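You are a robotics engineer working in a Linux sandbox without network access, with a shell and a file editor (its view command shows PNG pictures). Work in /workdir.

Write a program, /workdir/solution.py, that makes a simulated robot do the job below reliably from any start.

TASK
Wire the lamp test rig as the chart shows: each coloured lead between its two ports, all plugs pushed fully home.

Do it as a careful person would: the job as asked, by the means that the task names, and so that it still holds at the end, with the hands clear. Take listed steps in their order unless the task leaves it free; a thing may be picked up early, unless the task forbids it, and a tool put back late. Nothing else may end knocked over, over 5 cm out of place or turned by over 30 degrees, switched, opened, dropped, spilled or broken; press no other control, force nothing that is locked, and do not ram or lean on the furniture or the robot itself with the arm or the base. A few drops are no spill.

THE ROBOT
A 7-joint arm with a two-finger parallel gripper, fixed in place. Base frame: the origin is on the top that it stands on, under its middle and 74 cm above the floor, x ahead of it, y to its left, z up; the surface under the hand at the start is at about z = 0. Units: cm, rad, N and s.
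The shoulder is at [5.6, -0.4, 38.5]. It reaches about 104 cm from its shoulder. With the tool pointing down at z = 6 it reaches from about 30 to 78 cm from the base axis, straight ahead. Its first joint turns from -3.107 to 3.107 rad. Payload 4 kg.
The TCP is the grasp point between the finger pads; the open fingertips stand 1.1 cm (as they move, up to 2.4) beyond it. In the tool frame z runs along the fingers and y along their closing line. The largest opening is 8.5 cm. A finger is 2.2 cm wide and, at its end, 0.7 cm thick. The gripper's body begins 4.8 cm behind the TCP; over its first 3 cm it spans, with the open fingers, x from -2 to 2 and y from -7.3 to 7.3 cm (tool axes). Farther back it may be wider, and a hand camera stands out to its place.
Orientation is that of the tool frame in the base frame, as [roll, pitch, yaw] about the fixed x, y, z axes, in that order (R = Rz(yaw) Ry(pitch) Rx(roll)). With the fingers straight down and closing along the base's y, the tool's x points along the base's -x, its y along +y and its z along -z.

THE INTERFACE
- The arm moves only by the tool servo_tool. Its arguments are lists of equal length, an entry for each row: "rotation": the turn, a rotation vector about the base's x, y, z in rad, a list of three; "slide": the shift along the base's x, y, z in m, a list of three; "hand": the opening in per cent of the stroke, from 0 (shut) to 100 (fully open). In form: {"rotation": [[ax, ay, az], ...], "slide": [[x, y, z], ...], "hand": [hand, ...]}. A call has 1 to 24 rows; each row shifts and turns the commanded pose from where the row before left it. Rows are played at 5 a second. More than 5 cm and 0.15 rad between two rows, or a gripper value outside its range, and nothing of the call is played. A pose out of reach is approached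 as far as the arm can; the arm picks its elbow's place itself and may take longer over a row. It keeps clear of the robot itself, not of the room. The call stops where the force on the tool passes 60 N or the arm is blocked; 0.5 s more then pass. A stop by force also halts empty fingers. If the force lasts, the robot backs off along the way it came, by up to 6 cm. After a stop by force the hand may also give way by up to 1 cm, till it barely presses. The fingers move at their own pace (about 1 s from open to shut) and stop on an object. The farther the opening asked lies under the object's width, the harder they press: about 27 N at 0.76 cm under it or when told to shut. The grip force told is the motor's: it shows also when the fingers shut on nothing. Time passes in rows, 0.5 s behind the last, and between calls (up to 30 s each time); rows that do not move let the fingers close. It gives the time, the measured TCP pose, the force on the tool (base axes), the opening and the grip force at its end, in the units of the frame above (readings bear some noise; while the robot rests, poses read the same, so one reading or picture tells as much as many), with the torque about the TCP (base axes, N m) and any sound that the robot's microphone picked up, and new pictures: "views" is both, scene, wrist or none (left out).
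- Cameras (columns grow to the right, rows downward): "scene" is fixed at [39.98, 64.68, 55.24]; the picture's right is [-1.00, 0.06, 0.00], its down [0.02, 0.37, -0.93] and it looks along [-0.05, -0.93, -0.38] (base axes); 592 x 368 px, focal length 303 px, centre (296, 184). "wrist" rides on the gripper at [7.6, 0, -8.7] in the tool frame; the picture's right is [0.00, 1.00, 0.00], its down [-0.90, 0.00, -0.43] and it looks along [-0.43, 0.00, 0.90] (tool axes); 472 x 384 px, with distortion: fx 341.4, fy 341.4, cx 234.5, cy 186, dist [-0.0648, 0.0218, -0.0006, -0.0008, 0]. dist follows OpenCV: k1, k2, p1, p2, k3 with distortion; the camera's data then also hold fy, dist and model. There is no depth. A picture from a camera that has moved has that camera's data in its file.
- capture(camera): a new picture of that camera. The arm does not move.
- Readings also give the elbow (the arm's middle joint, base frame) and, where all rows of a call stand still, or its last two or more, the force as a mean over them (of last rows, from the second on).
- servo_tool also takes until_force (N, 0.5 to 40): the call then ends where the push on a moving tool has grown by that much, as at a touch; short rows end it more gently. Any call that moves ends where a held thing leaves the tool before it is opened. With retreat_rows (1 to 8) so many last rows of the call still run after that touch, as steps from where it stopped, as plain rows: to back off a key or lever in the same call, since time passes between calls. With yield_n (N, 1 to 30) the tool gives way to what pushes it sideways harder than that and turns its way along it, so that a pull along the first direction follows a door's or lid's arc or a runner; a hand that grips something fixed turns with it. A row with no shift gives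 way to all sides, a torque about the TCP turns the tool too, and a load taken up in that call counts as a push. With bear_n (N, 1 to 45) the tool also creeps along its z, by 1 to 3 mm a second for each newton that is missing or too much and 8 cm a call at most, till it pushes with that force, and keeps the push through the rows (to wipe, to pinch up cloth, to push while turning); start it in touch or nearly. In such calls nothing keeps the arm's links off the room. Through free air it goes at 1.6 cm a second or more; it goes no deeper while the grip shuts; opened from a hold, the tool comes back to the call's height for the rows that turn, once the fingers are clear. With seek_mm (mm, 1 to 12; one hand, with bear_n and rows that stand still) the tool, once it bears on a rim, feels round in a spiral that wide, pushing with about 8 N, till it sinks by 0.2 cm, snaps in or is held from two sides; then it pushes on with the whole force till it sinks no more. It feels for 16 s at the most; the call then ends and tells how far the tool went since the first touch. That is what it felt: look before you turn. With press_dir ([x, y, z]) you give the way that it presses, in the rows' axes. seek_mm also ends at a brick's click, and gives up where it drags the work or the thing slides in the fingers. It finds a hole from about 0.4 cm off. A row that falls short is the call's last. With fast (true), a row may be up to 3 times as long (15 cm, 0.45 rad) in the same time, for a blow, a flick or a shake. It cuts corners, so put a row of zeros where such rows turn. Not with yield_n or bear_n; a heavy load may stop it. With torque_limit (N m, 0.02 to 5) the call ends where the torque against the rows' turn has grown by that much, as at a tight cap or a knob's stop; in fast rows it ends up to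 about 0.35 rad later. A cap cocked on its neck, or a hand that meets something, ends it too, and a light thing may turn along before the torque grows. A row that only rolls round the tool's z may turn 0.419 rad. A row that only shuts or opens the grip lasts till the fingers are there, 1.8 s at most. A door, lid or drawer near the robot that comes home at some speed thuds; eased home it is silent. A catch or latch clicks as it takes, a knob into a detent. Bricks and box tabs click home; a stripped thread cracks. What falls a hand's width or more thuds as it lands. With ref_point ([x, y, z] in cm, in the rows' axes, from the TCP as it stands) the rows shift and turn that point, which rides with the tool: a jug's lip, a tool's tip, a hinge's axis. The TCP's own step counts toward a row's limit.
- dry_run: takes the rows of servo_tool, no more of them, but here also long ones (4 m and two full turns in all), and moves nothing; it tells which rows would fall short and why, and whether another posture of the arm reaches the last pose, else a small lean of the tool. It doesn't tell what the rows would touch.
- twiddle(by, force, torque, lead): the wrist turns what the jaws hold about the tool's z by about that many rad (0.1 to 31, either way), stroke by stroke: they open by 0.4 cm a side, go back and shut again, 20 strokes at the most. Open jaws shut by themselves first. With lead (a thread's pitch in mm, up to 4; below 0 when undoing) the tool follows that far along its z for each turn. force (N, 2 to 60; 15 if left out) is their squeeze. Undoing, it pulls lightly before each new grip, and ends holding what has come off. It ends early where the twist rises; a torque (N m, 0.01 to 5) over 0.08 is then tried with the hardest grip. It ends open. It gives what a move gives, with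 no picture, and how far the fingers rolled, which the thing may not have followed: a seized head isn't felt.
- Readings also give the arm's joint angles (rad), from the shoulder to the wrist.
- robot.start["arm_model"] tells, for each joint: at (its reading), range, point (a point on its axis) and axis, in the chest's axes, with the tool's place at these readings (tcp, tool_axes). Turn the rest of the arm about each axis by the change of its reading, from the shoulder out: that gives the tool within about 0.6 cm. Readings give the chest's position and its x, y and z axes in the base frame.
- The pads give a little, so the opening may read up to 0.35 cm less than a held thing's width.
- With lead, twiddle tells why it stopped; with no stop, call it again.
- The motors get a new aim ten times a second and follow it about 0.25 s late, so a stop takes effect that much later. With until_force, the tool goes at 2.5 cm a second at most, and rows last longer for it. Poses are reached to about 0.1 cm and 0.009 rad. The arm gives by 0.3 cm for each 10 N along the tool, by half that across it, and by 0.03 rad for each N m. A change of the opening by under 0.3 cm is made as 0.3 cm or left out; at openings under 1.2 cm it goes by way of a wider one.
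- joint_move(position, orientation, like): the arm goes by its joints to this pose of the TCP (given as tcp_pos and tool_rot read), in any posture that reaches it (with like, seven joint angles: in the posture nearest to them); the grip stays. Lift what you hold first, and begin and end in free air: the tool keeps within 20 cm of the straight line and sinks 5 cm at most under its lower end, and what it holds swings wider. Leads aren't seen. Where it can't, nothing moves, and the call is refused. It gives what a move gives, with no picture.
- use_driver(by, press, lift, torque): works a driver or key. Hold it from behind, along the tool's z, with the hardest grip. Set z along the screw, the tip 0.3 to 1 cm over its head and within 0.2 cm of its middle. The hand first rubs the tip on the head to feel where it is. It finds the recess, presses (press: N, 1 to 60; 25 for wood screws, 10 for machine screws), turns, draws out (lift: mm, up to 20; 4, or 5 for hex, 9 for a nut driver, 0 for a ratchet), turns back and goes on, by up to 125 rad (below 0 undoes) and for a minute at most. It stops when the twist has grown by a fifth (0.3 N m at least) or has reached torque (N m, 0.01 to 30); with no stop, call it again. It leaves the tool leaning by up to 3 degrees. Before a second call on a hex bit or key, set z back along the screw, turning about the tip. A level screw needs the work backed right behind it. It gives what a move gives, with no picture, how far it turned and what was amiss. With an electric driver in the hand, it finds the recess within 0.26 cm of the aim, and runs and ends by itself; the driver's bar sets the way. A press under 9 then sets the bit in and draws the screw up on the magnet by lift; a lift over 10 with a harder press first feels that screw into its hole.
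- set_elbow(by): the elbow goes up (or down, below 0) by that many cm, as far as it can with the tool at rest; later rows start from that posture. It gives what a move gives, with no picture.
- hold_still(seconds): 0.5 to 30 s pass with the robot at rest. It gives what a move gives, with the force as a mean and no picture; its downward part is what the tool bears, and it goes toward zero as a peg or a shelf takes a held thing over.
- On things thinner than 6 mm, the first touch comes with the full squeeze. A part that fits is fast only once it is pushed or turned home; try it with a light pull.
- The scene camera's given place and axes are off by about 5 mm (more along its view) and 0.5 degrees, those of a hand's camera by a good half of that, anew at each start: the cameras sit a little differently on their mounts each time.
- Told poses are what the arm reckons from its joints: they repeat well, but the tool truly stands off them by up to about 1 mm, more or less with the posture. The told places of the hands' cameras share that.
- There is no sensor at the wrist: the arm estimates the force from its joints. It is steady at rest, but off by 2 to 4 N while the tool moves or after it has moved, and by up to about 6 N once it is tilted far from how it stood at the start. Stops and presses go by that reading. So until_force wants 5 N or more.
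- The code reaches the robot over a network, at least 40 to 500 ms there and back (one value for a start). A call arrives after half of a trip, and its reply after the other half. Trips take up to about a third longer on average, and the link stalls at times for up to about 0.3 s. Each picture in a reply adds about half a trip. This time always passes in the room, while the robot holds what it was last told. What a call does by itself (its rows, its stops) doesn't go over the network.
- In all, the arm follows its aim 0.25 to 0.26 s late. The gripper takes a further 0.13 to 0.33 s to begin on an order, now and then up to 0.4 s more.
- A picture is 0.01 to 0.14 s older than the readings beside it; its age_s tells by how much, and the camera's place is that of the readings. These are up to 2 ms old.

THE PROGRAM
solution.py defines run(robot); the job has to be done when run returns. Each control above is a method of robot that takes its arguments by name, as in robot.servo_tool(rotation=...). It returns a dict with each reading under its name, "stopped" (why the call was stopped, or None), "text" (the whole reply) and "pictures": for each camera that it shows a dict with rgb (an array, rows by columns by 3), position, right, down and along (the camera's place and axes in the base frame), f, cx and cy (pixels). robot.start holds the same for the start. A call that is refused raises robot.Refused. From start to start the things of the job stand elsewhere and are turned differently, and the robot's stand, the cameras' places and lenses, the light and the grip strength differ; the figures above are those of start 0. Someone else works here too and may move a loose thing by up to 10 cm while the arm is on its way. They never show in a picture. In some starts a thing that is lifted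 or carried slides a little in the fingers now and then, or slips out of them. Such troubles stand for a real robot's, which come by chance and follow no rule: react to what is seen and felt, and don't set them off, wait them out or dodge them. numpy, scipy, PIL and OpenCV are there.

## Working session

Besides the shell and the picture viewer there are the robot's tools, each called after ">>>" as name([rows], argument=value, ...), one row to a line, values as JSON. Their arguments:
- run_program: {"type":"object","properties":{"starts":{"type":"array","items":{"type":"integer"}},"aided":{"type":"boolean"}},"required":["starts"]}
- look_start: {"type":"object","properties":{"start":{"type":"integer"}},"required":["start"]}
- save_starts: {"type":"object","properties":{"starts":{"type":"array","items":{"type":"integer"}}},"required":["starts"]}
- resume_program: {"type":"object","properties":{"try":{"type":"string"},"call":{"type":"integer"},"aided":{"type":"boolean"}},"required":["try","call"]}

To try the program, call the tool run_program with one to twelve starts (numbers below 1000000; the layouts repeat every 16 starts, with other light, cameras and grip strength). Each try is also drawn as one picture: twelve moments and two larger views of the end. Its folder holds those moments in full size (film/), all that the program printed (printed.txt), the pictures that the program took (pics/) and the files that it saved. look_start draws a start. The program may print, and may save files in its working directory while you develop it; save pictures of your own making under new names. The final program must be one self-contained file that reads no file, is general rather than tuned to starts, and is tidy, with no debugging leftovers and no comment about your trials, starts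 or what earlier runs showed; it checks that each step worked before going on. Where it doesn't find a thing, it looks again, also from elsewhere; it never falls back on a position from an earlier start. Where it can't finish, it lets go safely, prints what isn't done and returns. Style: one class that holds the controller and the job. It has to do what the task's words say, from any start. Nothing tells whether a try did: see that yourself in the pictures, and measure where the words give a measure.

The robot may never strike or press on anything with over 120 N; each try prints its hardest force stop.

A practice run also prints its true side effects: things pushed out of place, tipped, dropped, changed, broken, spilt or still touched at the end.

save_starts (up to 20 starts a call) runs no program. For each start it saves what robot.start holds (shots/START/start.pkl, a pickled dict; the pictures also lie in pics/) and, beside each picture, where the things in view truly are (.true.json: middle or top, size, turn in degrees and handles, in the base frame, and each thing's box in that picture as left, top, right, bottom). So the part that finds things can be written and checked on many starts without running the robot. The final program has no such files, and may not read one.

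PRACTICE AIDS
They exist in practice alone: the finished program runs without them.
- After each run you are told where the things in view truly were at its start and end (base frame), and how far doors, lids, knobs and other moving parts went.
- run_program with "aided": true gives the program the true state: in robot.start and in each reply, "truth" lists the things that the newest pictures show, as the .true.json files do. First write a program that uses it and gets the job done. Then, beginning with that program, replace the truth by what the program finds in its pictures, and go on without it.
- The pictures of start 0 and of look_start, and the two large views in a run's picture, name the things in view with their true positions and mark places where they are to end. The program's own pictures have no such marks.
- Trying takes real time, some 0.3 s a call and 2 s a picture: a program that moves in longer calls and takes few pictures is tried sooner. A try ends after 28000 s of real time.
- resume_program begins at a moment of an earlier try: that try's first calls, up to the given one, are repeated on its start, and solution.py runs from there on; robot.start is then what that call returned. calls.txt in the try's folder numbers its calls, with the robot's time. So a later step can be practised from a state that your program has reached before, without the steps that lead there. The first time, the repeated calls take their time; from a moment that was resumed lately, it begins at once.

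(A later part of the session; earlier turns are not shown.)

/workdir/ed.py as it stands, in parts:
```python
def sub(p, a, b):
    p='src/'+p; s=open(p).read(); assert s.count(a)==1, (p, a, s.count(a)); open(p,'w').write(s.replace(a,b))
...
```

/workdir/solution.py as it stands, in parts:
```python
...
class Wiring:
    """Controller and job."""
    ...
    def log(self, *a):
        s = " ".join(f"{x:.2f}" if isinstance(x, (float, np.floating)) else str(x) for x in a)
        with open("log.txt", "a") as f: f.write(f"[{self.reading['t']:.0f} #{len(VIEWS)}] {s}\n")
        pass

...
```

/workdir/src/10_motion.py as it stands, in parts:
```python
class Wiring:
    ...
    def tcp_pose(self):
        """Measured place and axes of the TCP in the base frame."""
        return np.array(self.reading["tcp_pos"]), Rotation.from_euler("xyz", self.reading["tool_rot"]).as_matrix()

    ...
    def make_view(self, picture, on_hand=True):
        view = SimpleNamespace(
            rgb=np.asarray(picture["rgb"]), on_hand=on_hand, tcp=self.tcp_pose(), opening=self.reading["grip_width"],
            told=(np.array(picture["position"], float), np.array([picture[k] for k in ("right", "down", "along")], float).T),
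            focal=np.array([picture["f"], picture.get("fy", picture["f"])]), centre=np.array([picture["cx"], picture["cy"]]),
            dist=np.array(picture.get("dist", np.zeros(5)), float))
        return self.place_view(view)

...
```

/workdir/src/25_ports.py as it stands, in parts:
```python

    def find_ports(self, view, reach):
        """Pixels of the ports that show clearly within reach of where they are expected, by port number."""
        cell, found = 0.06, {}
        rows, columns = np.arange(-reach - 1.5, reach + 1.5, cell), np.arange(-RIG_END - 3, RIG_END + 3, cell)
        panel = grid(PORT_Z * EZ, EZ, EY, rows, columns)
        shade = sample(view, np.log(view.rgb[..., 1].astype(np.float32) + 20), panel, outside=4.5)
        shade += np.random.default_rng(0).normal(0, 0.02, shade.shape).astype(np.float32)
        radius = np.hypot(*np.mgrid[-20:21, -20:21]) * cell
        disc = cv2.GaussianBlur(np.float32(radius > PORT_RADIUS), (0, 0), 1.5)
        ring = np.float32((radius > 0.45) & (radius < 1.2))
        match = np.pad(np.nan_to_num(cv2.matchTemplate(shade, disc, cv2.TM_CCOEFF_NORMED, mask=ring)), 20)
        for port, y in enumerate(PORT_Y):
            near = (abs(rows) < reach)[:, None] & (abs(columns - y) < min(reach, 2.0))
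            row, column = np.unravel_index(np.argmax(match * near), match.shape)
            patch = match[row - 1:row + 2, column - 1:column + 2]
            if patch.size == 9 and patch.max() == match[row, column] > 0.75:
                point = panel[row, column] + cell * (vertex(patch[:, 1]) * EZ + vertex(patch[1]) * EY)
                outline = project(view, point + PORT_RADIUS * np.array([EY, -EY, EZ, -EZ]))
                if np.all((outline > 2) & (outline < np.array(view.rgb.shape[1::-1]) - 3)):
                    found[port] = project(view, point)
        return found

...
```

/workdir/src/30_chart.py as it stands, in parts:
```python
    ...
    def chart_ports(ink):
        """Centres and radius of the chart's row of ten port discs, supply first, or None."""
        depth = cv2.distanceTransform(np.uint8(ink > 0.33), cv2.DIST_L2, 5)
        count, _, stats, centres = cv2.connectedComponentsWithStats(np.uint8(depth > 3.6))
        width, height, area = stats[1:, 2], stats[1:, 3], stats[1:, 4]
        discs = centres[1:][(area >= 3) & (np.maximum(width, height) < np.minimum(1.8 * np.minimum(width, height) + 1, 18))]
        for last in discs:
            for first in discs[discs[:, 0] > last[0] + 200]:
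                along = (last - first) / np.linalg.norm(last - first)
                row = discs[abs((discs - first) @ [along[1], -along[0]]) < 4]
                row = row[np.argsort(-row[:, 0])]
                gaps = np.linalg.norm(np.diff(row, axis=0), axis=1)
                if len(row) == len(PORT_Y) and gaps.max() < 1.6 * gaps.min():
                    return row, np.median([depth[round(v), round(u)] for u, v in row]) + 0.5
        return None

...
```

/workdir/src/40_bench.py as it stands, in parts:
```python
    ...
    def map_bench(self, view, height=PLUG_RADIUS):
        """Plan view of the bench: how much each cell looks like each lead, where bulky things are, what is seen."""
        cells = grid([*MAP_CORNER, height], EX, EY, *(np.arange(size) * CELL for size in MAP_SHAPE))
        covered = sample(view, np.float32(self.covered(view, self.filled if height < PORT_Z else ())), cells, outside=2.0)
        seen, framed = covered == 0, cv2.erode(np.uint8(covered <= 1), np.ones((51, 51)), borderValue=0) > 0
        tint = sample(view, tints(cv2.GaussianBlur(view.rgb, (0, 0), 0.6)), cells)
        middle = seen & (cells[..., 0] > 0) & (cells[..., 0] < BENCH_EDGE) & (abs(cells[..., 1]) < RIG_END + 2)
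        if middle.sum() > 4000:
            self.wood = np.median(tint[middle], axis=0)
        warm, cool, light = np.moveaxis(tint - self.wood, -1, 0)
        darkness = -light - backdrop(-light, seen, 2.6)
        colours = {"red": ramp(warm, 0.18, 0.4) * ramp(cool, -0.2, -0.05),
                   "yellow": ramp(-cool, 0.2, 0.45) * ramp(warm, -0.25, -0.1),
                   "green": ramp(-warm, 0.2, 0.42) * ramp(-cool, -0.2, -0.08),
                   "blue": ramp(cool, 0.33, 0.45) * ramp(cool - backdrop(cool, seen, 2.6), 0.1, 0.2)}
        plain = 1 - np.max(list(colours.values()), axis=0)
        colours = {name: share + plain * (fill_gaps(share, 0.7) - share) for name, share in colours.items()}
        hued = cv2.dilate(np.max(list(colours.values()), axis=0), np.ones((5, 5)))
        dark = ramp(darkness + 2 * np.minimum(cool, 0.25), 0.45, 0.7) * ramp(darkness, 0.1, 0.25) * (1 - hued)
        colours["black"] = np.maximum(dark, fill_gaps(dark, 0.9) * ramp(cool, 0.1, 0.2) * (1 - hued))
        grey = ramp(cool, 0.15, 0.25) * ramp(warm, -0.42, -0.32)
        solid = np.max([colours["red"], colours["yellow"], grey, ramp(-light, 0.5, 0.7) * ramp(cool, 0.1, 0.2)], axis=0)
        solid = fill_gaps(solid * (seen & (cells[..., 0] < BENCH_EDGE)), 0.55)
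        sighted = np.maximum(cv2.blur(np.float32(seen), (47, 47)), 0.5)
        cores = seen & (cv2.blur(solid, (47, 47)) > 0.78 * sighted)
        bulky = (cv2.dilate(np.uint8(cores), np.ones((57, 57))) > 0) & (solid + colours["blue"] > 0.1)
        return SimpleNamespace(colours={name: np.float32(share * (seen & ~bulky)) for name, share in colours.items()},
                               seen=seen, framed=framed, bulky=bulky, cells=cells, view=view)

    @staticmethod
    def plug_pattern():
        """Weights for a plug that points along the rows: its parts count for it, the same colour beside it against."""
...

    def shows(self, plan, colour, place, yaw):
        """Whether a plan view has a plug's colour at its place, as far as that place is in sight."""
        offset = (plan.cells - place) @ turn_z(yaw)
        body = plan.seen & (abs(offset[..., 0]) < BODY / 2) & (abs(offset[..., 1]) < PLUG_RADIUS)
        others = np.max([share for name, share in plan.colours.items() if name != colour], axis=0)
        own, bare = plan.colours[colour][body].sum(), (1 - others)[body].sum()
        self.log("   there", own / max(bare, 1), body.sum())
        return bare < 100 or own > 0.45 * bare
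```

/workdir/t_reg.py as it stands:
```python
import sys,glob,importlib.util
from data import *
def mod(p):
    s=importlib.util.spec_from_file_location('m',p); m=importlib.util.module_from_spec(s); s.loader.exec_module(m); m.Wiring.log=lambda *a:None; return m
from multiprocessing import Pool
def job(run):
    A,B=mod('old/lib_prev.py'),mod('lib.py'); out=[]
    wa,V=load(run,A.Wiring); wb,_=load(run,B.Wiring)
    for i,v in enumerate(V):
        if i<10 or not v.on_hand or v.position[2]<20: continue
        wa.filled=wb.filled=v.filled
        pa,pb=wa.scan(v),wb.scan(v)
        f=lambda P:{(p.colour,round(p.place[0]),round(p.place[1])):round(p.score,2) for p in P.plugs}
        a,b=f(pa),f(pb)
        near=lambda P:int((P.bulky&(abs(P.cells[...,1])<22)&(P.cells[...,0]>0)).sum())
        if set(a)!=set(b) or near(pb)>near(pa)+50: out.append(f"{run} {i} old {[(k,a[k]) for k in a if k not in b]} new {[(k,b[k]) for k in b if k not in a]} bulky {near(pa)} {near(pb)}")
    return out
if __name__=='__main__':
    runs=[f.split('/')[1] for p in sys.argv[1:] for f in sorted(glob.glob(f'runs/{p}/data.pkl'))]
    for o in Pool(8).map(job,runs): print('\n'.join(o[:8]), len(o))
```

```bash
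cd /workdir && cat > src/90_run.py <<'EOF'


def run(robot):
    Wiring(robot).run()
EOF
cat > final.py <<'EOF'
import glob, re, ast, sys
text = "".join(open(f).read() for f in sorted(glob.glob("src/[0-8]*.py")) + ["src/90_run.py"])
lines = [l for l in text.split("\n") if not l.strip().startswith("self.log(") and not l.rstrip().endswith("# log")]
text = "\n".join(lines)
tree = ast.parse(text)
open(sys.argv[1] if len(sys.argv) > 1 else "solution.py", "w").write(text)
names = {}
for n in ast.walk(tree):
    if isinstance(n, ast.Name) and isinstance(n.ctx, ast.Load): names[n.id] = names.get(n.id, 0) + 1
    if isinstance(n, ast.Attribute) and isinstance(n.ctx, ast.Load): names[n.attr] = names.get(n.attr, 0) + 1
for n in ast.walk(tree):
    if isinstance(n, ast.FunctionDef):
        if n.name not in names and n.name not in ("run", "__init__"): print("unused def", n.name)
        loads = {m.id for m in ast.walk(n) if isinstance(m, ast.Name) and isinstance(m.ctx, ast.Load)}
        for m in ast.walk(n):
            if isinstance(m, ast.Name) and isinstance(m.ctx, ast.Store) and m.id not in loads and m.id != "_": print("unused local", n.name, m.id)
        for a in n.args.args:
            if a.arg not in loads: print("unused arg", n.name, a.arg)
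    if isinstance(n, ast.Attribute) and isinstance(n.ctx, ast.Store) and n.attr not in names: print("unused attr", n.attr)
    if isinstance(n, ast.Call) and getattr(n.func, "id", "") == "SimpleNamespace":
        for k in n.keywords:
            if k.arg not in names: print("unused field", k.arg)
for n in tree.body:
    if isinstance(n, ast.Assign):
        for m in ast.walk(n):
            if isinstance(m, ast.Name) and isinstance(m.ctx, ast.Store) and m.id not in names: print("unused const", m.id)
print(len(lines), "lines; longest", max(map(len, lines)))
EOF
python final.py /tmp/final_check.py; python -m pyflakes /tmp/final_check.py 2>&1 | head; grep -n "plan\.view\|\.view\b\|\.opening\b" /tmp/final_check.py | head -30; cat sm.py
```

```text
unused arg find_ports self
unused local chart_ports count
unused arg shows self
1215 lines; longest 129
python3.13: No module named pyflakes
161:        self.opening = STROKE
206:        hand = float(np.clip(100 * self.opening / STROKE, 0, 100))
237:        self.opening = opening
245:        for turn, opening in ((0, self.opening), (0.4, 4.0), (-0.8, 0.6), (0.8, 4.0), (-0.4, 0.6)):
849:        self.opening = grasp.opening
860:            self.let_go(grasp.opening)
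876:                self.let_go(grasp.opening)
932:        self.opening = 0.0
1021:        self.opening = READY_OPENING
1184:        if self.opening == 0 and self.holds(PLUG_RADIUS):
import sys,glob,re,numpy as np
for pat in sys.argv[1:]:
  for f in sorted(glob.glob(f'runs/{pat}/log.txt')):
    out=[];H=[];M=[]
    for l in open(f):
        m=re.match(r'\[(\d+) #(\d+)\] (.*)',l); 
        if not m: continue
        t,i,s=m.groups(); s=s.strip(); nums=lambda x:[float(k) for k in re.findall(r'-?\d+\.?\d*',x)]
        if s.startswith('=='): p=s.split(); n=nums(' '.join(p[3:])); out.append(f'\n  #{i} {p[1][:3]}{p[2]}({n[0]:.0f},{n[1]:.0f},{n[3]:.1f};{n[4]:.2f})')
        elif s.startswith('HOME'): H.append(nums(s)[:3]); out.append('OK')
        elif s.startswith('held'):
            M.append(float(re.search(r'margin (\S+)',s).group(1)))
            if M[-1]<.65: out.append(f'WEAK#{i}')
        elif s.startswith('STOP'): n=nums(s[s.index('['):]); out.append(f"stop({'F' if 'as was asked' in s else s[22:45]} {n[0]:.0f},{n[1]:.0f},{n[2]:.1f})")
        elif re.match(r'\d+:',s): 
            if int(s.split('[')[0].split()[-1].split(':')[0])>21: out.append('<'+' '.join(s.split('[')[0].split()[-3:])+'>')
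        elif s.split()[0] in ('refine','touch','grip','grasp','chart','there','short','inspect','spot','settle'): pass
        elif s.startswith('filled'): out.append(f'\n  filled {s.count(":")} t={t}')
        elif s.split()[0] in ('park','pull','MISS','seek'): out.append(s.split()[0])
        else: out.append(s[:40])
    txt=' '.join(out); txt=re.sub(r'\n  #\d+ (\w+)\([^)]*\) OK(?= \n)',r'\1',txt)
    txt=re.sub(r'(\n  #\d+ [^\n]*stuck )(\n  #\d+ [^\n]*stuck )+',r'\1(more stuck)',txt)
    H=np.array(H or [[0,0,0]]); print(f.split('/')[1],'home',H.mean(0).round(2),H.std(0).round(2),'margin',min(M or [0]),txt)
```

```bash
cd /workdir && python - <<'EOF'
from ed import *
sub('20_rig.py' if False else '25_ports.py', '    def find_ports(self, view, reach):', '    @staticmethod\n    def find_ports(view, reach):')
sub('30_chart.py', 'count, _, stats, centres = cv2.connectedComponentsWithStats', '_, _, stats, centres = cv2.connectedComponentsWithStats')
sub('40_bench.py', '    def shows(self, plan, colour, place, yaw):', '    @staticmethod\n    def shows(plan, colour, place, yaw):')
sub('40_bench.py', '        self.log("   there", own / max(bare, 1), body.sum())\n', '')
sub('40_bench.py', 'bulky=bulky, cells=cells, view=view)', 'bulky=bulky, cells=cells)')
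sub('10_motion.py', 'tcp=self.tcp_pose(), opening=self.reading["grip_width"],', 'tcp=self.tcp_pose(),')
EOF
cat ed.py; grep -n "\.view\b" t_view.py show.py t_reg.py; python final.py; tail -5 solution.py; grep -n "log" solution.py
```

```text
def sub(p, a, b):
    p='src/'+p; s=open(p).read(); assert s.count(a)==1, (p, a, s.count(a)); open(p,'w').write(s.replace(a,b))
def cut(p, a, b, new):
    p='src/'+p; s=open(p).read(); i=s.index(a); j=s.index(b, i) if b else len(s); open(p,'w').write(s[:i]+new+s[j:])
1217 lines; longest 129
        self.report()


def run(robot):
    Wiring(robot).run()
136:    return cv2.morphologyEx(np.float32(values), cv2.MORPH_CLOSE, np.ones((round(width / CELL) | 1,) * 2))
145:    """Log red/green, log blue/green and log brightness; shade changes only the last."""
147:    return np.stack([np.log(rgb[..., 0] / rgb[..., 1]), np.log(rgb[..., 2] / rgb[..., 1]), np.log(rgb.mean(-1))], -1)
404:        shade = sample(view, np.log(view.rgb[..., 1].astype(np.float32) + 20), panel, outside=4.5)
465:        paper = cv2.blur(cv2.morphologyEx(view.rgb, cv2.MORPH_CLOSE, np.ones((31, 31))), (15, 15))
483:            tint = np.log([red / green, blue / green])
635:            return np.log1p(np.linalg.norm(contrast, axis=-1) / 6).mean(axis=1)
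708:            mask = cv2.morphologyEx(np.uint8(mask), cv2.MORPH_OPEN, np.ones((3, 3)))
710:            high |= cv2.morphologyEx(mask, cv2.MORPH_OPEN, np.ones((10, 10))) > 0
```

>>> run_program(starts=[116,117,118,119,120,121,122,123,124,125,126,127])

```text
start 116: the program ran to its end; ended at 940 s after 395 calls; force stops 0; side effects: none; picture: runs/034_start116/film.png
truly, at the start (base frame, cm): red test lead middle [54.6, 30.8, 0.4]; red banana plug middle [58.5, 13.2, 0.7], turned 33.0 degrees; red banana plug middle [54.0, 48.9, 0.7], turned -166.0 degrees; yellow test lead middle [47.9, 31.3, 0.4]; yellow banana plug middle [53.8, 14.5, 1.0], turned -14.0 degrees; yellow banana plug middle [46.4, 49.3, 0.7], turned -174.0 degrees; green test lead middle [62.1, 29.8, 0.3]; green banana plug middle [61.5, 11.6, 0.7], turned -26.0 degrees; green banana plug middle [62.6, 47.9, 0.7], turned -49.0 degrees; blue test lead middle [48.9, 23.7, 0.3]; blue banana plug middle [46.4, 5.8, 0.7], turned -167.0 degrees; blue banana plug middle [51.5, 41.7, 0.7], turned -154.0 degrees; black test lead middle [55.2, 23.9, 0.3]; black banana plug middle [52.9, 5.9, 0.7], turned -29.0 degrees; black banana plug middle [57.7, 41.9, 0.7], turned -32.0 degrees; copper wire reel middle [58.0, -0.4, 1.6], turned 90.0 degrees
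truly, at the end (base frame, cm): red test lead middle [53.2, 16.8, 3.0]; yellow test lead middle [53.8, 29.4, 2.4]; yellow banana plug middle [44.6, 22.3, 4.2], turned -145.0 degrees; yellow banana plug middle [44.6, 35.7, 4.2], turned 73.0 degrees; green test lead middle [54.2, 41.7, 2.3]; green banana plug middle [44.6, 39.9, 4.2], turned -113.0 degrees; green banana plug middle [44.6, 44.5, 4.2], turned 59.0 degrees; blue test lead middle [52.4, 37.9, 2.3]; blue banana plug middle [44.6, 26.9, 4.2], turned -100.0 degrees; blue banana plug middle [44.6, 48.7, 4.2], turned -87.0 degrees; black test lead middle [53.3, 21.5, 2.7]; black banana plug middle [44.6, 31.1, 4.2], turned -44.0 degrees; wiring chart middle [20.1, 31.8, 15.4], turned 82.0 degrees
Done: all leads are wired as the chart shows, and all plugs are home.

start 117: the program ran to its end; ended at 922 s after 381 calls; force stops 0; side effects: none; picture: runs/034_start117/film.png
truly, at the start (base frame, cm): red test lead middle [59.0, -14.2, 0.3]; red banana plug middle [59.0, -32.4, 0.7], turned 12.0 degrees; red banana plug middle [59.0, 3.9, 0.7], turned 6.0 degrees; yellow test lead middle [52.6, -13.7, 0.3]; yellow banana plug middle [52.9, -31.8, 0.7], turned -170.0 degrees; yellow banana plug middle [52.2, 4.4, 0.7], turned -32.0 degrees; green test lead middle [66.9, -12.9, 0.3]; green banana plug middle [66.6, -31.0, 0.7], turned -23.0 degrees; green banana plug middle [67.1, 5.3, 0.7], turned -53.0 degrees; blue test lead middle [55.9, -18.0, 0.3]; blue banana plug middle [55.9, -36.2, 0.7], turned 150.0 degrees; blue banana plug middle [55.9, 0.1, 0.7], turned 179.0 degrees; black test lead middle [63.1, -17.2, 0.3]; black banana plug middle [63.1, -35.4, 0.7], turned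 -23.0 degrees; black banana plug middle [63.2, 0.9, 0.7], turned -52.0 degrees; wiring chart middle [25.2, -18.1, 15.4], turned 88.0 degrees
truly, at the end (base frame, cm): red test lead middle [59.1, -31.6, 2.3]; yellow test lead middle [58.1, -13.3, 2.5]; yellow banana plug middle [49.5, -22.7, 4.2], turned 135.0 degrees; yellow banana plug middle [49.5, -9.3, 4.2], turned -88.0 degrees; green test lead middle [59.2, -3.4, 2.3]; green banana plug middle [49.5, -5.1, 4.2], turned -3.0 degrees; green banana plug middle [49.5, -0.5, 4.2], turned -81.0 degrees; blue test lead middle [56.5, -8.7, 2.4]; blue banana plug middle [49.5, -18.1, 4.2], turned -98.0 degrees; blue banana plug middle [49.5, 3.7, 4.2], turned 90.0 degrees; black test lead middle [58.2, -23.0, 2.5]; black banana plug middle [49.5, -13.9, 4.2], turned -41.0 degrees; wiring chart middle [25.2, -18.1, 15.4], turned 88.0 degrees
Done: all leads are wired as the chart shows, and all plugs are home.

start 118: the program ran to its end; ended at 940 s after 379 calls; force stops 0; side effects: none; picture: runs/034_start118/film.png
truly, at the start (base frame, cm): red test lead middle [16.4, 60.0, 0.3]; red banana plug middle [29.2, 47.1, 0.7], turned 57.0 degrees; red banana plug middle [3.5, 72.8, 0.7], turned 51.0 degrees; yellow test lead middle [13.3, 52.9, 0.3]; yellow banana plug middle [25.7, 39.7, 0.7], turned -127.0 degrees; yellow banana plug middle [0.8, 66.1, 0.7], turned 10.0 degrees; green test lead middle [24.2, 63.9, 0.3]; green banana plug middle [37.0, 51.0, 0.7], turned 22.0 degrees; green banana plug middle [11.4, 76.8, 0.7], turned -7.0 degrees; blue test lead middle [15.2, 55.7, 0.3]; blue banana plug middle [27.6, 42.5, 0.7], turned -126.0 degrees; blue banana plug middle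 [2.8, 69.0, 0.7], turned -127.0 degrees; black test lead middle [23.3, 59.3, 0.3]; black banana plug middle [36.1, 46.4, 0.7], turned 22.0 degrees; black banana plug middle [10.5, 72.2, 0.7], turned -7.0 degrees; wiring chart middle [-5.9, 37.9, 15.4], turned 135.0 degrees
truly, at the end (base frame, cm): red test lead middle [28.7, 47.8, 2.3]; red banana plug middle [24.9, 38.1, 4.2], turned -46.0 degrees; red banana plug middle [18.7, 44.3, 4.2], turned 161.0 degrees; yellow test lead middle [15.3, 59.9, 2.7]; yellow banana plug middle [15.7, 47.3, 4.2], turned 135.0 degrees; yellow banana plug middle [6.2, 56.8, 4.2], turned -42.0 degrees; green test lead middle [8.8, 67.8, 2.3]; green banana plug middle [3.3, 59.7, 4.2], turned 142.0 degrees; green banana plug middle [0.0, 63.0, 4.2], turned 29.0 degrees; blue test lead middle [10.7, 62.0, 2.3]; blue banana plug middle [12.5, 50.5, 4.2], turned -59.0 degrees; blue banana plug middle [-2.9, 65.9, 4.2], turned 134.0 degrees; black test lead middle [22.0, 53.2, 2.5]; black banana plug middle [22.0, 41.1, 4.2], turned -29.0 degrees; black banana plug middle [9.5, 53.5, 4.2], turned 64.0 degrees; wiring chart middle [-5.9, 37.9, 15.4], turned 135.0 degrees
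Done: all leads are wired as the chart shows, and all plugs are home.

start 119: the program ran to its end; ended at 1200 s after 500 calls; force stops 0; side effects: none; picture: runs/034_start119/film.png
truly, at the start (base frame, cm): red test lead middle [14.2, 59.0, 0.3]; red banana plug middle [32.3, 59.0, 0.7], turned 102.0 degrees; red banana plug middle [-3.9, 59.0, 0.7], turned 96.0 degrees; yellow test lead middle [19.3, 51.2, 0.3]; yellow banana plug middle [37.4, 50.3, 0.7], turned -83.0 degrees; yellow banana plug middle [1.2, 52.1, 0.7], turned 54.0 degrees; green test lead middle [13.0, 65.9, 0.3]; green banana plug middle [31.1, 66.1, 0.7], turned 68.0 degrees; green banana plug middle [-5.2, 65.7, 0.7], turned 39.0 degrees; blue test lead middle [13.9, 55.1, 0.3]; blue banana plug middle [32.0, 55.1, 0.7], turned -79.0 degrees; blue banana plug middle [-4.3, 55.2, 0.7], turned -80.0 degrees; black test lead middle [17.7, 62.1, 0.3]; black banana plug middle [35.9, 62.1, 0.7], turned 65.0 degrees; black banana plug middle [-0.5, 62.1, 0.7], turned 37.0 degrees; wiring chart middle [18.0, 30.3, 15.4], turned 180.0 degrees
truly, at the end (base frame, cm): red test lead middle [31.5, 59.1, 2.2]; red banana plug middle [35.7, 49.6, 4.2], turned -2.0 degrees; red banana plug middle [26.9, 49.6, 4.2], turned -105.0 degrees; yellow test lead middle [13.5, 57.8, 2.5]; yellow banana plug middle [22.7, 49.6, 4.2], turned -180.0 degrees; yellow banana plug middle [9.3, 49.6, 4.2], turned 1.0 degrees; green test lead middle [4.6, 59.3, 3.3]; green banana plug middle [5.1, 49.6, 4.2], turned -180.0 degrees; green banana plug middle [0.5, 49.6, 4.2], turned -172.0 degrees; blue test lead middle [7.3, 57.6, 2.4]; blue banana plug middle [18.1, 49.6, 4.2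], turned -163.0 degrees; blue banana plug middle [-3.7, 49.6, 4.2], turned 163.0 degrees; black test lead middle [22.8, 58.4, 2.6]; black banana plug middle [31.5, 49.6, 4.2], turned -122.0 degrees; black banana plug middle [13.9, 49.6, 4.2], turned 138.0 degrees; wiring chart middle [18.0, 30.3, 15.4], turned 180.0 degrees
Done: all leads are wired as the chart shows, and all plugs are home.

start 120: the program ran to its end; ended at 1635 s after 664 calls; force stops 0; side effects: none; picture: runs/034_start120/film.png
truly, at the start (base frame, cm): red test lead middle [15.7, 60.9, 0.3]; red banana plug middle [28.6, 48.1, 0.7], turned 45.0 degrees; red banana plug middle [2.8, 73.6, 0.7], turned 44.0 degrees; yellow test lead middle [14.1, 52.3, 0.3]; yellow banana plug middle [27.0, 39.5, 0.7], turned -126.0 degrees; yellow banana plug middle [1.2, 65.1, 0.7], turned 12.0 degrees; green test lead middle [21.2, 66.6, 0.3]; green banana plug middle [33.9, 53.7, 0.7], turned 22.0 degrees; green banana plug middle [8.5, 79.6, 0.7], turned -7.0 degrees; blue test lead middle [19.5, 55.2, 0.3]; blue banana plug middle [32.4, 42.4, 0.7], turned -115.0 degrees; blue banana plug middle [6.6, 68.0, 0.7], turned -124.0 degrees; black test lead middle [19.6, 62.2, 0.3]; black banana plug middle [32.6, 49.6, 0.7], turned 23.0 degrees; black banana plug middle [6.6, 74.9, 0.7], turned -6.0 degrees; resistor box middle [48.2, 33.5, 1.5], turned 138.0 degrees
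truly, at the end (base frame, cm): red test lead middle [28.5, 48.0, 2.1]; red banana plug middle [24.9, 38.1, 4.2], turned 57.0 degrees; red banana plug middle [18.7, 44.3, 4.2], turned -176.0 degrees; yellow test lead middle [18.0, 57.1, 2.3]; yellow banana plug middle [15.7, 47.3, 4.2], turned -46.0 degrees; yellow banana plug middle [6.2, 56.8, 4.2], turned 130.0 degrees; green test lead middle [8.8, 67.9, 2.4]; green banana plug middle [3.3, 59.7, 4.2], turned 135.0 degrees; green banana plug middle [0.0, 63.0, 4.2], turned 135.0 degrees; blue test lead middle [10.7, 63.4, 2.7]; blue banana plug middle [12.5, 50.5, 4.2], turned 141.0 degrees; blue banana plug middle [-3.0, 65.9, 4.2], turned 135.0 degrees; black test lead middle [22.2, 52.4, 2.7]; black banana plug middle [22.0, 41.1, 4.2], turned -86.0 degrees; black banana plug middle [9.5, 53.5, 4.2], turned 78.0 degrees; wiring chart middle [-8.4, 36.2, 15.4], turned 139.0 degrees
Done: all leads are wired as the chart shows, and all plugs are home.

start 121: the program ran to its end; ended at 893 s after 373 calls; force stops 0; side effects: none; picture: runs/034_start121/film.png
truly, at the start (base frame, cm): red test lead middle [14.2, 59.0, 0.3]; red banana plug middle [32.3, 59.0, 0.7], turned 102.0 degrees; red banana plug middle [-3.9, 59.0, 0.7], turned 96.0 degrees; yellow test lead middle [14.7, 51.5, 0.3]; yellow banana plug middle [32.8, 51.6, 0.7], turned -80.0 degrees; yellow banana plug middle [-3.5, 51.4, 0.7], turned 57.0 degrees; green test lead middle [15.9, 66.7, 0.3]; green banana plug middle [34.0, 67.6, 0.7], turned 70.0 degrees; green banana plug middle [-2.3, 65.8, 0.7], turned 41.0 degrees; blue test lead middle [18.0, 55.9, 0.3]; blue banana plug middle [36.1, 55.9, 0.7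], turned -120.0 degrees; blue banana plug middle [-0.1, 55.9, 0.7], turned -91.0 degrees; black test lead middle [17.7, 62.1, 0.3]; black banana plug middle [35.9, 62.1, 0.7], turned 65.0 degrees; black banana plug middle [-0.5, 62.1, 0.7], turned 37.0 degrees; wiring chart middle [23.4, 26.4, 15.4], turned -177.0 degrees
truly, at the end (base frame, cm): red test lead middle [31.4, 59.3, 2.8]; red banana plug middle [35.7, 49.6, 4.2], turned -180.0 degrees; red banana plug middle [26.9, 49.6, 4.2], turned -180.0 degrees; yellow test lead middle [13.9, 58.0, 3.2]; yellow banana plug middle [22.7, 49.6, 4.2], turned 136.0 degrees; yellow banana plug middle [9.3, 49.6, 4.2], turned -180.0 degrees; green test lead middle [3.3, 59.2, 2.3]; green banana plug middle [5.1, 49.6, 4.2], turned 163.0 degrees; green banana plug middle [0.5, 49.6, 4.2], turned 0.0 degrees; blue test lead middle [8.1, 57.1, 2.4]; blue banana plug middle [18.1, 49.6, 4.2], turned -56.0 degrees; blue banana plug middle [-3.7, 49.6, 4.2], turned 180.0 degrees; black test lead middle [22.9, 58.3, 3.0]; black banana plug middle [31.5, 49.6, 4.2], turned -47.0 degrees; black banana plug middle [13.9, 49.6, 4.2], turned 14.0 degrees; wiring chart middle [23.4, 26.4, 15.4], turned -177.0 degrees
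Done: all leads are wired as the chart shows, and all plugs are home.

start 122: the program ran to its end; ended at 937 s after 385 calls; force stops 0; side effects: none; picture: runs/034_start122/film.png
truly, at the start (base frame, cm): red test lead middle [14.2, 59.0, 0.3]; red banana plug middle [32.3, 59.0, 0.7], turned 102.0 degrees; red banana plug middle [-3.9, 59.0, 0.7], turned 96.0 degrees; yellow test lead middle [14.6, 51.9, 0.3]; yellow banana plug middle [32.7, 52.9, 0.7], turned -77.0 degrees; yellow banana plug middle [-3.6, 50.9, 0.7], turned 60.0 degrees; green test lead middle [11.7, 66.2, 0.3]; green banana plug middle [29.8, 66.2, 0.7], turned 67.0 degrees; green banana plug middle [-6.5, 66.2, 0.7], turned 38.0 degrees; blue test lead middle [16.1, 55.8, 0.3]; blue banana plug middle [34.3, 56.0, 0.7], turned -78.0 degrees; blue banana plug middle [-2.0, 55.6, 0.7], turned -79.0 degrees; black test lead middle [19.3, 63.6, 0.3]; black banana plug middle [37.4, 63.8, 0.7], turned 68.0 degrees; black banana plug middle [1.1, 63.3, 0.7], turned 39.0 degrees; address label middle [52.5, 40.5, 7.5], turned -180.0 degrees
truly, at the end (base frame, cm): red test lead middle [31.5, 59.2, 2.3]; red banana plug middle [35.7, 49.6, 4.2], turned -124.0 degrees; red banana plug middle [26.9, 49.6, 4.2], turned -77.0 degrees; yellow test lead middle [13.9, 58.4, 2.3]; yellow banana plug middle [22.7, 49.6, 4.2], turned -3.0 degrees; yellow banana plug middle [9.3, 49.6, 4.2], turned 175.0 degrees; green test lead middle [3.4, 59.2, 2.3]; green banana plug middle [5.1, 49.6, 4.2], turned 92.0 degrees; green banana plug middle [0.5, 49.6, 4.2], turned 3.0 degrees; blue test lead middle [8.9, 56.2, 2.4]; blue banana plug middle [18.1, 49.6, 4.2],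 turned -180.0 degrees; blue banana plug middle [-3.7, 49.6, 4.2], turned 180.0 degrees; black test lead middle [23.3, 58.1, 2.6]; black banana plug middle [31.5, 49.6, 4.2], turned -159.0 degrees; black banana plug middle [13.9, 49.6, 4.2], turned 147.0 degrees; wiring chart middle [23.3, 25.1, 15.4], turned -176.0 degrees
Done: all leads are wired as the chart shows, and all plugs are home.

start 123: the program ran to its end; ended at 963 s after 387 calls; force stops 0; side effects: none; picture: runs/034_start123/film.png
truly, at the start (base frame, cm): red test lead middle [14.2, 59.0, 0.3]; red banana plug middle [32.3, 59.0, 0.7], turned 102.0 degrees; red banana plug middle [-3.9, 59.0, 0.7], turned 96.0 degrees; yellow test lead middle [14.0, 51.6, 0.3]; yellow banana plug middle [32.1, 50.5, 0.7], turned -84.0 degrees; yellow banana plug middle [-4.1, 52.6, 0.7], turned 53.0 degrees; green test lead middle [19.0, 66.6, 0.3]; green banana plug middle [37.1, 67.1, 0.7], turned 69.0 degrees; green banana plug middle [0.8, 66.2, 0.7], turned 40.0 degrees; blue test lead middle [21.5, 54.7, 0.3]; blue banana plug middle [39.7, 54.7, 0.7], turned -79.0 degrees; blue banana plug middle [3.4, 54.7, 0.7], turned -80.0 degrees; black test lead middle [15.6, 62.6, 0.3]; black banana plug middle [33.8, 62.1, 0.7], turned 66.0 degrees; black banana plug middle [-2.5, 63.1, 0.7], turned 37.0 degrees; wiring chart middle [19.6, 22.8, 15.4], turned 177.0 degrees
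truly, at the end (base frame, cm): red test lead middle [31.6, 59.2, 2.3]; red banana plug middle [35.7, 49.6, 4.2], turned -7.0 degrees; red banana plug middle [26.9, 49.6, 4.2], turned -178.0 degrees; yellow test lead middle [13.7, 58.0, 2.5]; yellow banana plug middle [22.7, 49.6, 4.2], turned -180.0 degrees; yellow banana plug middle [9.3, 49.6, 4.2], turned 4.0 degrees; green test lead middle [3.3, 59.2, 2.3]; green banana plug middle [5.1, 49.6, 4.2], turned 16.0 degrees; green banana plug middle [0.5, 49.6, 4.2], turned 144.0 degrees; blue test lead middle [8.6, 56.6, 2.2]; blue banana plug middle [18.1, 49.6, 4.2], turned -160.0 degrees; blue banana plug middle [-3.7, 49.6, 4.2], turned 180.0 degrees; black test lead middle [23.2, 58.2, 2.5]; black banana plug middle [31.5, 49.6, 4.2], turned -60.0 degrees; black banana plug middle [13.9, 49.6, 4.2], turned 32.0 degrees; wiring chart middle [19.6, 22.8, 15.4], turned 177.0 degrees
Done: all leads are wired as the chart shows, and all plugs are home.

start 124: the program ran to its end; ended at 1487 s after 569 calls; force stops 0; side effects: none; picture: runs/034_start124/film.png
truly, at the start (base frame, cm): red test lead middle [43.4, 32.8, 0.3]; red banana plug middle [56.3, 20.0, 0.7], turned 45.0 degrees; red banana plug middle [30.5, 45.5, 0.7], turned 44.0 degrees; yellow test lead middle [39.6, 26.8, 0.3]; yellow banana plug middle [52.0, 13.5, 0.7], turned -128.0 degrees; yellow banana plug middle [27.2, 40.0, 0.7], turned 10.0 degrees; green test lead middle [50.6, 36.8, 0.3]; green banana plug middle [62.8, 23.4, 0.7], turned 20.0 degrees; green banana plug middle [38.3, 50.2, 0.7], turned -9.0 degrees; blue test lead middle [46.9, 25.4, 0.3]; blue banana plug middle [60.1, 13.0, 0.7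], turned -122.0 degrees; blue banana plug middle [33.7, 37.9, 0.7], turned -123.0 degrees; black test lead middle [50.7, 30.0, 0.3]; black banana plug middle [63.2, 16.9, 0.7], turned 21.0 degrees; black banana plug middle [38.2, 43.2, 0.7], turned -8.0 degrees; wiring chart middle [25.9, 5.9, 15.4], turned 134.0 degrees
truly, at the end (base frame, cm): red test lead middle [56.9, 19.8, 2.4]; red banana plug middle [47.0, 16.0, 4.2], turned 135.0 degrees; yellow test lead middle [45.9, 30.1, 2.1]; yellow banana plug middle [44.0, 19.0, 4.2], turned -68.0 degrees; yellow banana plug middle [34.5, 28.5, 4.2], turned -40.0 degrees; green test lead middle [37.1, 39.6, 2.3]; green banana plug middle [31.6, 31.4, 4.2], turned -148.0 degrees; green banana plug middle [28.3, 34.7, 4.2], turned 128.0 degrees; blue test lead middle [39.0, 35.2, 2.7]; blue banana plug middle [40.8, 22.2, 4.2], turned -173.0 degrees; blue banana plug middle [25.4, 37.7, 4.2], turned 135.0 degrees; black test lead middle [50.5, 24.9, 2.7]; black banana plug middle [50.3, 12.8, 4.2], turned -114.0 degrees; black banana plug middle [37.8, 25.2, 4.2], turned 95.0 degrees; wiring chart middle [25.9, 5.9, 15.4], turned 134.0 degrees
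Done: all leads are wired as the chart shows, and all plugs are home.

start 125: the program ran to its end; ended at 832 s after 345 calls; force stops 0; side effects: none; picture: runs/034_start125/film.png
truly, at the start (base frame, cm): red test lead middle [54.0, 30.8, 0.3]; red banana plug middle [54.0, 12.6, 0.7], turned 12.0 degrees; red banana plug middle [54.0, 48.9, 0.7], turned 6.0 degrees; yellow test lead middle [47.6, 28.5, 0.3]; yellow banana plug middle [47.5, 10.4, 0.7], turned -171.0 degrees; yellow banana plug middle [47.6, 46.7, 0.7], turned -33.0 degrees; green test lead middle [61.3, 33.1, 0.3]; green banana plug middle [61.3, 15.0, 0.7], turned -23.0 degrees; green banana plug middle [61.3, 51.3, 0.7], turned -52.0 degrees; blue test lead middle [50.9, 26.4, 0.3]; blue banana plug middle [50.9, 8.2, 0.7], turned -169.0 degrees; blue banana plug middle [50.9, 44.5, 0.7], turned -170.0 degrees; black test lead middle [57.8, 29.3, 0.3]; black banana plug middle [58.3, 11.2, 0.7], turned -21.0 degrees; black banana plug middle [57.3, 47.5, 0.7], turned -50.0 degrees; address label middle [35.5, -7.5, 7.5], turned 90.0 degrees
truly, at the end (base frame, cm): red test lead middle [54.1, 13.4, 2.3]; yellow test lead middle [53.3, 31.5, 2.8]; yellow banana plug middle [44.6, 22.3, 4.2], turned -93.0 degrees; yellow banana plug middle [44.6, 35.7, 4.2], turned 90.0 degrees; green test lead middle [54.2, 41.7, 2.3]; green banana plug middle [44.6, 39.9, 4.2], turned 102.0 degrees; green banana plug middle [44.6, 44.5, 4.2], turned 87.0 degrees; blue test lead middle [51.6, 36.3, 2.5]; blue banana plug middle [44.6, 26.9, 4.2], turned -113.0 degrees; blue banana plug middle [44.6, 48.7, 4.2], turned 90.0 degrees; black test lead middle [52.9, 21.6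, 2.5]; black banana plug middle [44.6, 31.1, 4.2], turned 60.0 degrees; wiring chart middle [19.9, 32.0, 15.4], turned 85.0 degrees
Done: all leads are wired as the chart shows, and all plugs are home.

start 126: the program ran to its end; ended at 1240 s after 446 calls; force stops 0; side effects: none; picture: runs/034_start126/film.png
truly, at the start (base frame, cm): red test lead middle [16.4, 60.0, 0.3]; red banana plug middle [29.2, 47.1, 0.7], turned 57.0 degrees; red banana plug middle [3.6, 72.8, 0.7], turned 51.0 degrees; yellow test lead middle [10.2, 54.6, 0.3]; yellow banana plug middle [23.0, 41.7, 0.7], turned -126.0 degrees; yellow banana plug middle [-2.5, 67.5, 0.7], turned 11.0 degrees; green test lead middle [21.3, 65.3, 0.3]; green banana plug middle [33.9, 52.3, 0.7], turned 22.0 degrees; green banana plug middle [8.6, 78.3, 0.7], turned -8.0 degrees; blue test lead middle [15.8, 55.6, 0.3]; blue banana plug middle [28.4, 42.5, 0.7], turned -125.0 degrees; blue banana plug middle [3.2, 68.7, 0.7], turned -126.0 degrees; black test lead middle [20.3, 61.9, 0.3]; black banana plug middle [32.8, 48.8, 0.7], turned 21.0 degrees; black banana plug middle [7.7, 75.0, 0.7], turned -8.0 degrees; wiring chart middle [-4.7, 34.3, 15.4], turned 138.0 degrees
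truly, at the end (base frame, cm): red test lead middle [28.8, 47.8, 2.3]; red banana plug middle [24.9, 38.1, 4.2], turned -70.0 degrees; red banana plug middle [18.7, 44.3, 4.2], turned 137.0 degrees; yellow test lead middle [15.4, 59.5, 3.2]; yellow banana plug middle [15.7, 47.3, 4.2], turned 111.0 degrees; yellow banana plug middle [6.3, 56.8, 4.2], turned 135.0 degrees; green test lead middle [8.8, 67.8, 2.3]; green banana plug middle [3.3, 59.7, 4.2], turned -66.0 degrees; green banana plug middle [0.0, 63.0, 4.2], turned 3.0 degrees; blue test lead middle [10.8, 63.0, 2.4]; blue banana plug middle [12.5, 50.5, 4.2], turned -79.0 degrees; blue banana plug middle [-2.9, 65.9, 4.2], turned 134.0 degrees; black test lead middle [22.2, 52.8, 2.6]; black banana plug middle [22.0, 41.1, 4.2], turned -74.0 degrees; black banana plug middle [9.5, 53.5, 4.2], turned -29.0 degrees; wiring chart middle [-4.7, 34.3, 15.4], turned 138.0 degrees
Done: all leads are wired as the chart shows, and all plugs are home.

start 127: the program ran to its end; ended at 965 s after 394 calls; force stops 0; side effects: none; picture: runs/034_start127/film.png
truly, at the start (base frame, cm): red test lead middle [18.0, 45.1, 0.3]; red banana plug middle [30.4, 31.9, 0.7], turned -5.0 degrees; red banana plug middle [4.9, 57.7, 0.7], turned 17.0 degrees; yellow test lead middle [12.6, 53.6, 0.3]; yellow banana plug middle [25.9, 41.2, 0.7], turned -105.0 degrees; yellow banana plug middle [-0.8, 65.7, 0.7], turned 44.0 degrees; green test lead middle [24.3, 62.9, 0.3]; green banana plug middle [36.5, 49.5, 0.7], turned 20.0 degrees; green banana plug middle [12.0, 76.2, 0.7], turned -9.0 degrees; blue test lead middle [15.3, 58.8, 0.3]; blue banana plug middle [27.8, 45.8, 0.7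], turned -125.0 degrees; blue banana plug middle [2.7, 71.9, 0.7], turned -126.0 degrees; black test lead middle [21.9, 58.3, 0.3]; black banana plug middle [34.7, 45.4, 0.7], turned 22.0 degrees; black banana plug middle [9.1, 71.1, 0.7], turned -7.0 degrees; wiring chart middle [-9.9, 36.2, 15.4], turned 137.0 degrees
truly, at the end (base frame, cm): red test lead middle [23.1, 49.6, 2.9]; red banana plug middle [24.9, 38.1, 4.2], turned -54.0 degrees; red banana plug middle [18.7, 44.3, 4.2], turned 135.0 degrees; yellow test lead middle [17.3, 57.8, 2.9]; yellow banana plug middle [15.7, 47.3, 4.2], turned -74.0 degrees; yellow banana plug middle [6.2, 56.8, 4.2], turned 132.0 degrees; green test lead middle [8.9, 67.8, 2.3]; green banana plug middle [3.3, 59.7, 4.2], turned 135.0 degrees; green banana plug middle [0.0, 63.0, 4.2], turned 136.0 degrees; blue test lead middle [10.7, 60.8, 2.6]; blue banana plug middle [12.5, 50.5, 4.2], turned -33.0 degrees; blue banana plug middle [-2.9, 65.9, 4.2], turned 131.0 degrees; black test lead middle [21.0, 54.3, 2.9]; black banana plug middle [21.9, 41.1, 4.2], turned -52.0 degrees; black banana plug middle [9.5, 53.5, 4.2], turned -63.0 degrees; wiring chart middle [-9.9, 36.2, 15.4], turned 137.0 degrees
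Done: all leads are wired as the chart shows, and all plugs are home.
```

View /workdir/runs/034_start116/film.png

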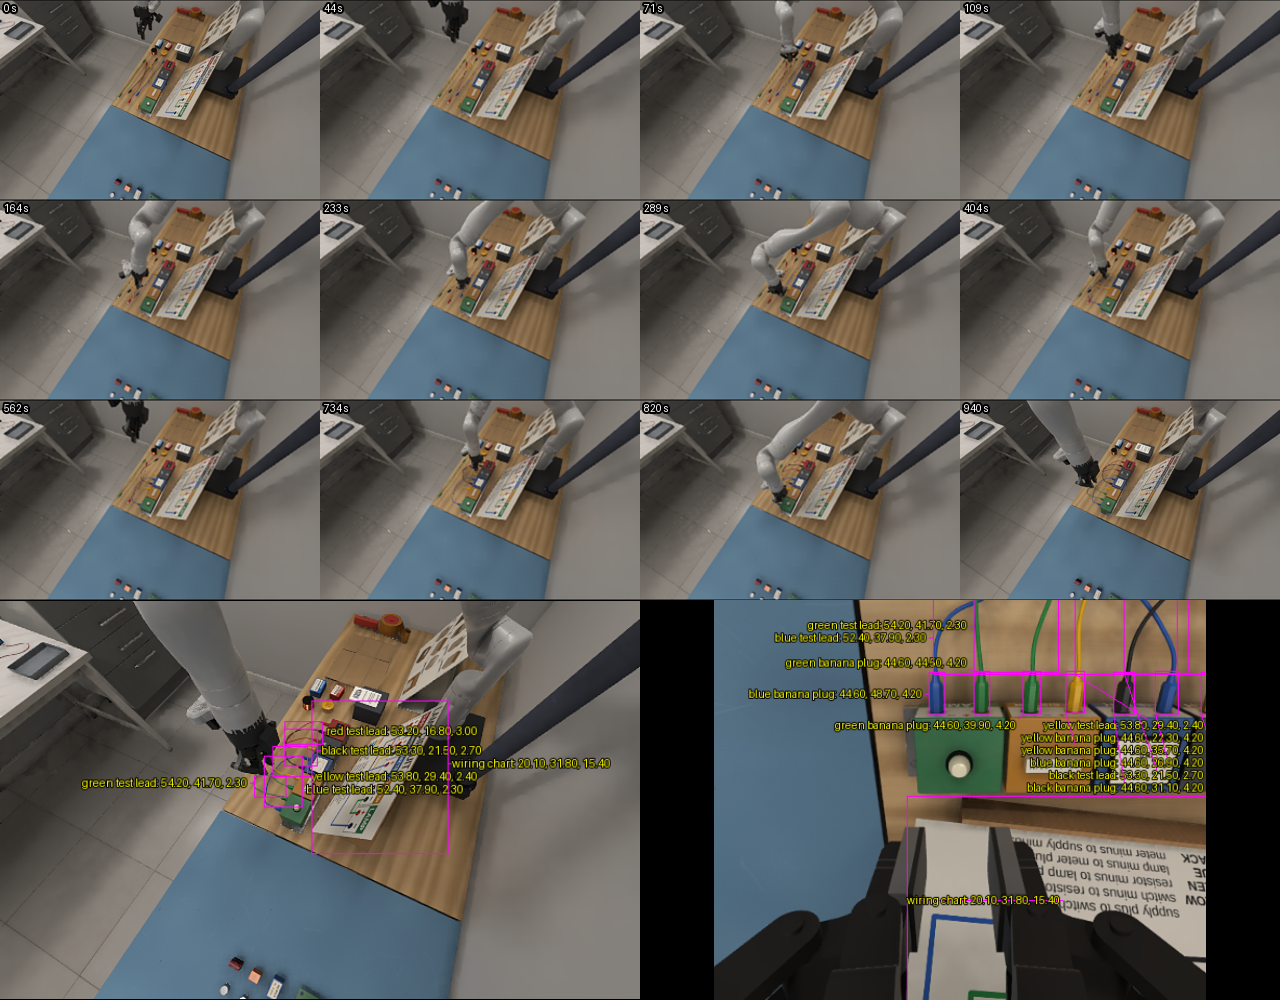

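```bash
cd /workdir && ls runs/034_start116 runs/034_start116/film; ls runs/034_start116/pics | tail -12; cp solution.py old/final_034.py
```

```text
runs/034_start116:
calls.txt
film
film.png
pics
printed.txt
solution.py

runs/034_start116/film:
00_0s.png
01_44s.png
02_71s.png
03_109s.png
04_164s.png
05_233s.png
06_289s.png
07_404s.png
08_562s.png
09_734s.png
10_820s.png
11_940s.png
427_wrist.json
427_wrist.png
430_wrist.json
430_wrist.png
435_wrist.json
435_wrist.png
439_wrist.json
439_wrist.png
443_wrist.json
443_wrist.png
447_wrist.json
447_wrist.png
```

```bash
cd /workdir && cat > endpics.py <<'EOF'
import sys, glob, cv2, numpy as np
rows=[]
for run in sys.argv[1:]:
    P=sorted(glob.glob(f'runs/{run}/pics/*_wrist.png'), key=lambda p:int(p.split('/')[-1].split('_')[0]))[-5:]
    ims=[cv2.imread(p) for p in (P[0],P[2],P[4])]
    row=np.hstack([im[:230] for im in ims]); cv2.putText(row,run,(5,20),0,0.6,(255,255,255),2); rows.append(row)
w=max(r.shape[1] for r in rows)
cv2.imwrite('v/a.png',np.vstack([np.pad(r,((0,4),(0,w-r.shape[1]),(0,0))) for r in rows]))
EOF
python endpics.py 034_start116 034_start117 034_start124 034_start125
```

```text
(no output)
```

View /workdir/v/a.png

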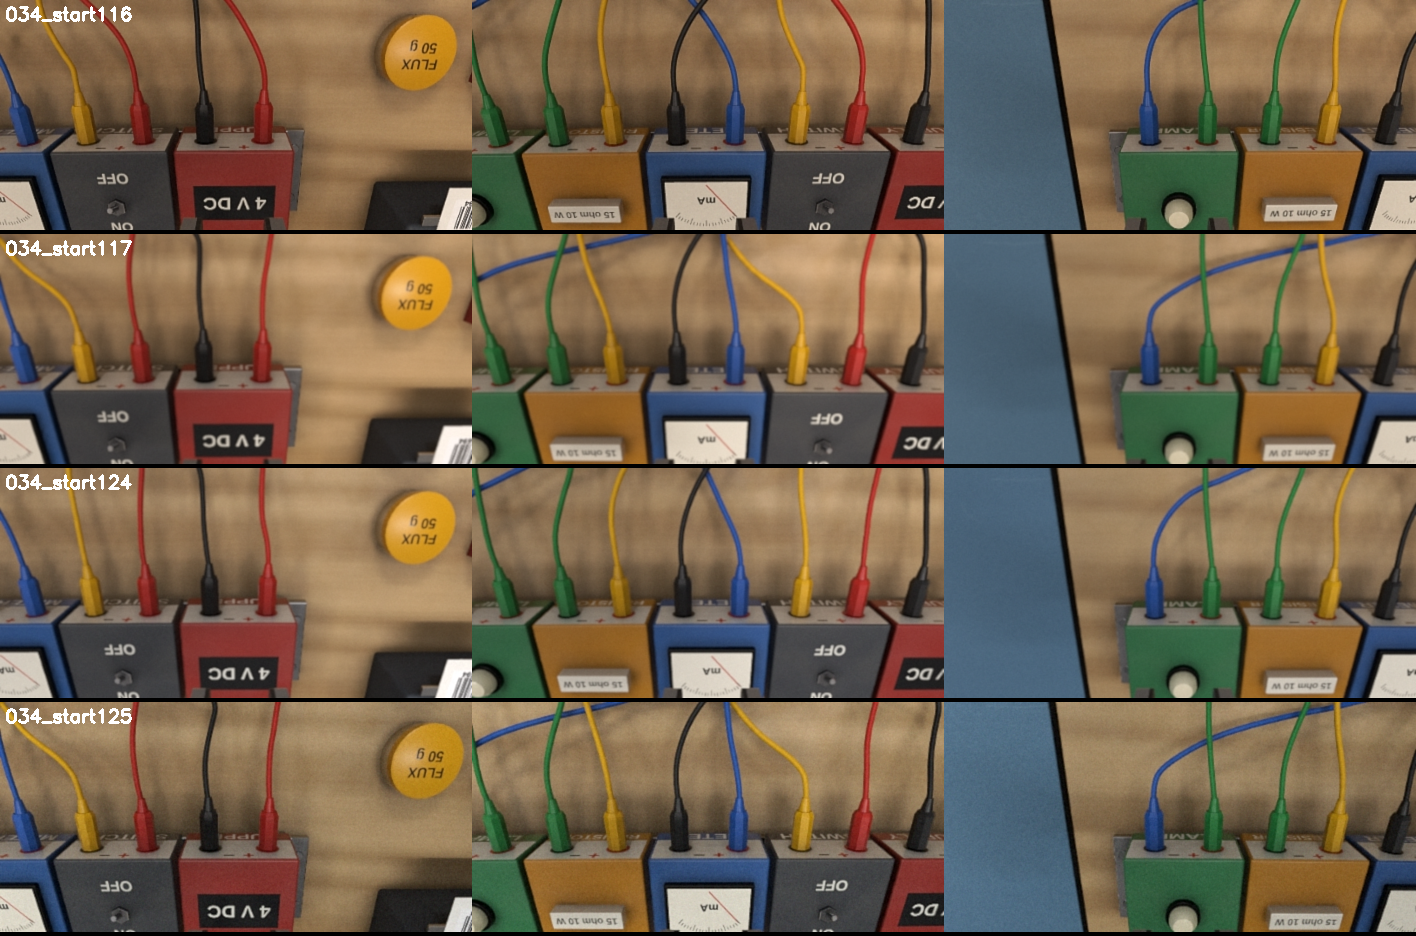

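```bash
cd /workdir && sed -n '1,6p;100,112p' runs/034_start120/calls.txt | cut -c1-220; for d in runs/034_*; do echo $d $(grep -c "left the tool" $d/calls.txt) $(grep -ci "thud" $d/calls.txt) $(grep -ci "snap" $d/calls.txt); done; cat runs/034_start120/calls.txt | sed -E 's/[0-9.-]+/N/g' | cut -c1-140 | sort | uniq -c | sort -rn | head -20
```

```text
1 1.2 s servo_tool
2 11.5 s joint_move
3 12.7 s servo_tool
4 13.5 s servo_tool
5 15.6 s servo_tool
6 16.4 s servo_tool
100 241.8 s servo_tool
101 242.6 s servo_tool
102 245.9 s servo_tool
103 247.9 s servo_tool
104 249.5 s servo_tool
105 250.2 s servo_tool
106 254.2 s servo_tool
107 262.2 s servo_tool
108 263.1 s servo_tool
109 265.5 s servo_tool
110 266.3 s servo_tool
111 268.5 s servo_tool
112 270.9 s servo_tool
runs/034_start116 0 0 0
runs/034_start117 0 0 0
runs/034_start118 0 0 0
runs/034_start119 0 0 0
runs/034_start120 0 0 0
runs/034_start121 0 0 0
runs/034_start122 0 0 0
runs/034_start123 0 0 0
runs/034_start124 0 0 0
runs/034_start125 0 0 0
runs/034_start126 0 0 0
runs/034_start127 0 0 0
    663 N N s servo_tool
      1 N N s joint_move
```

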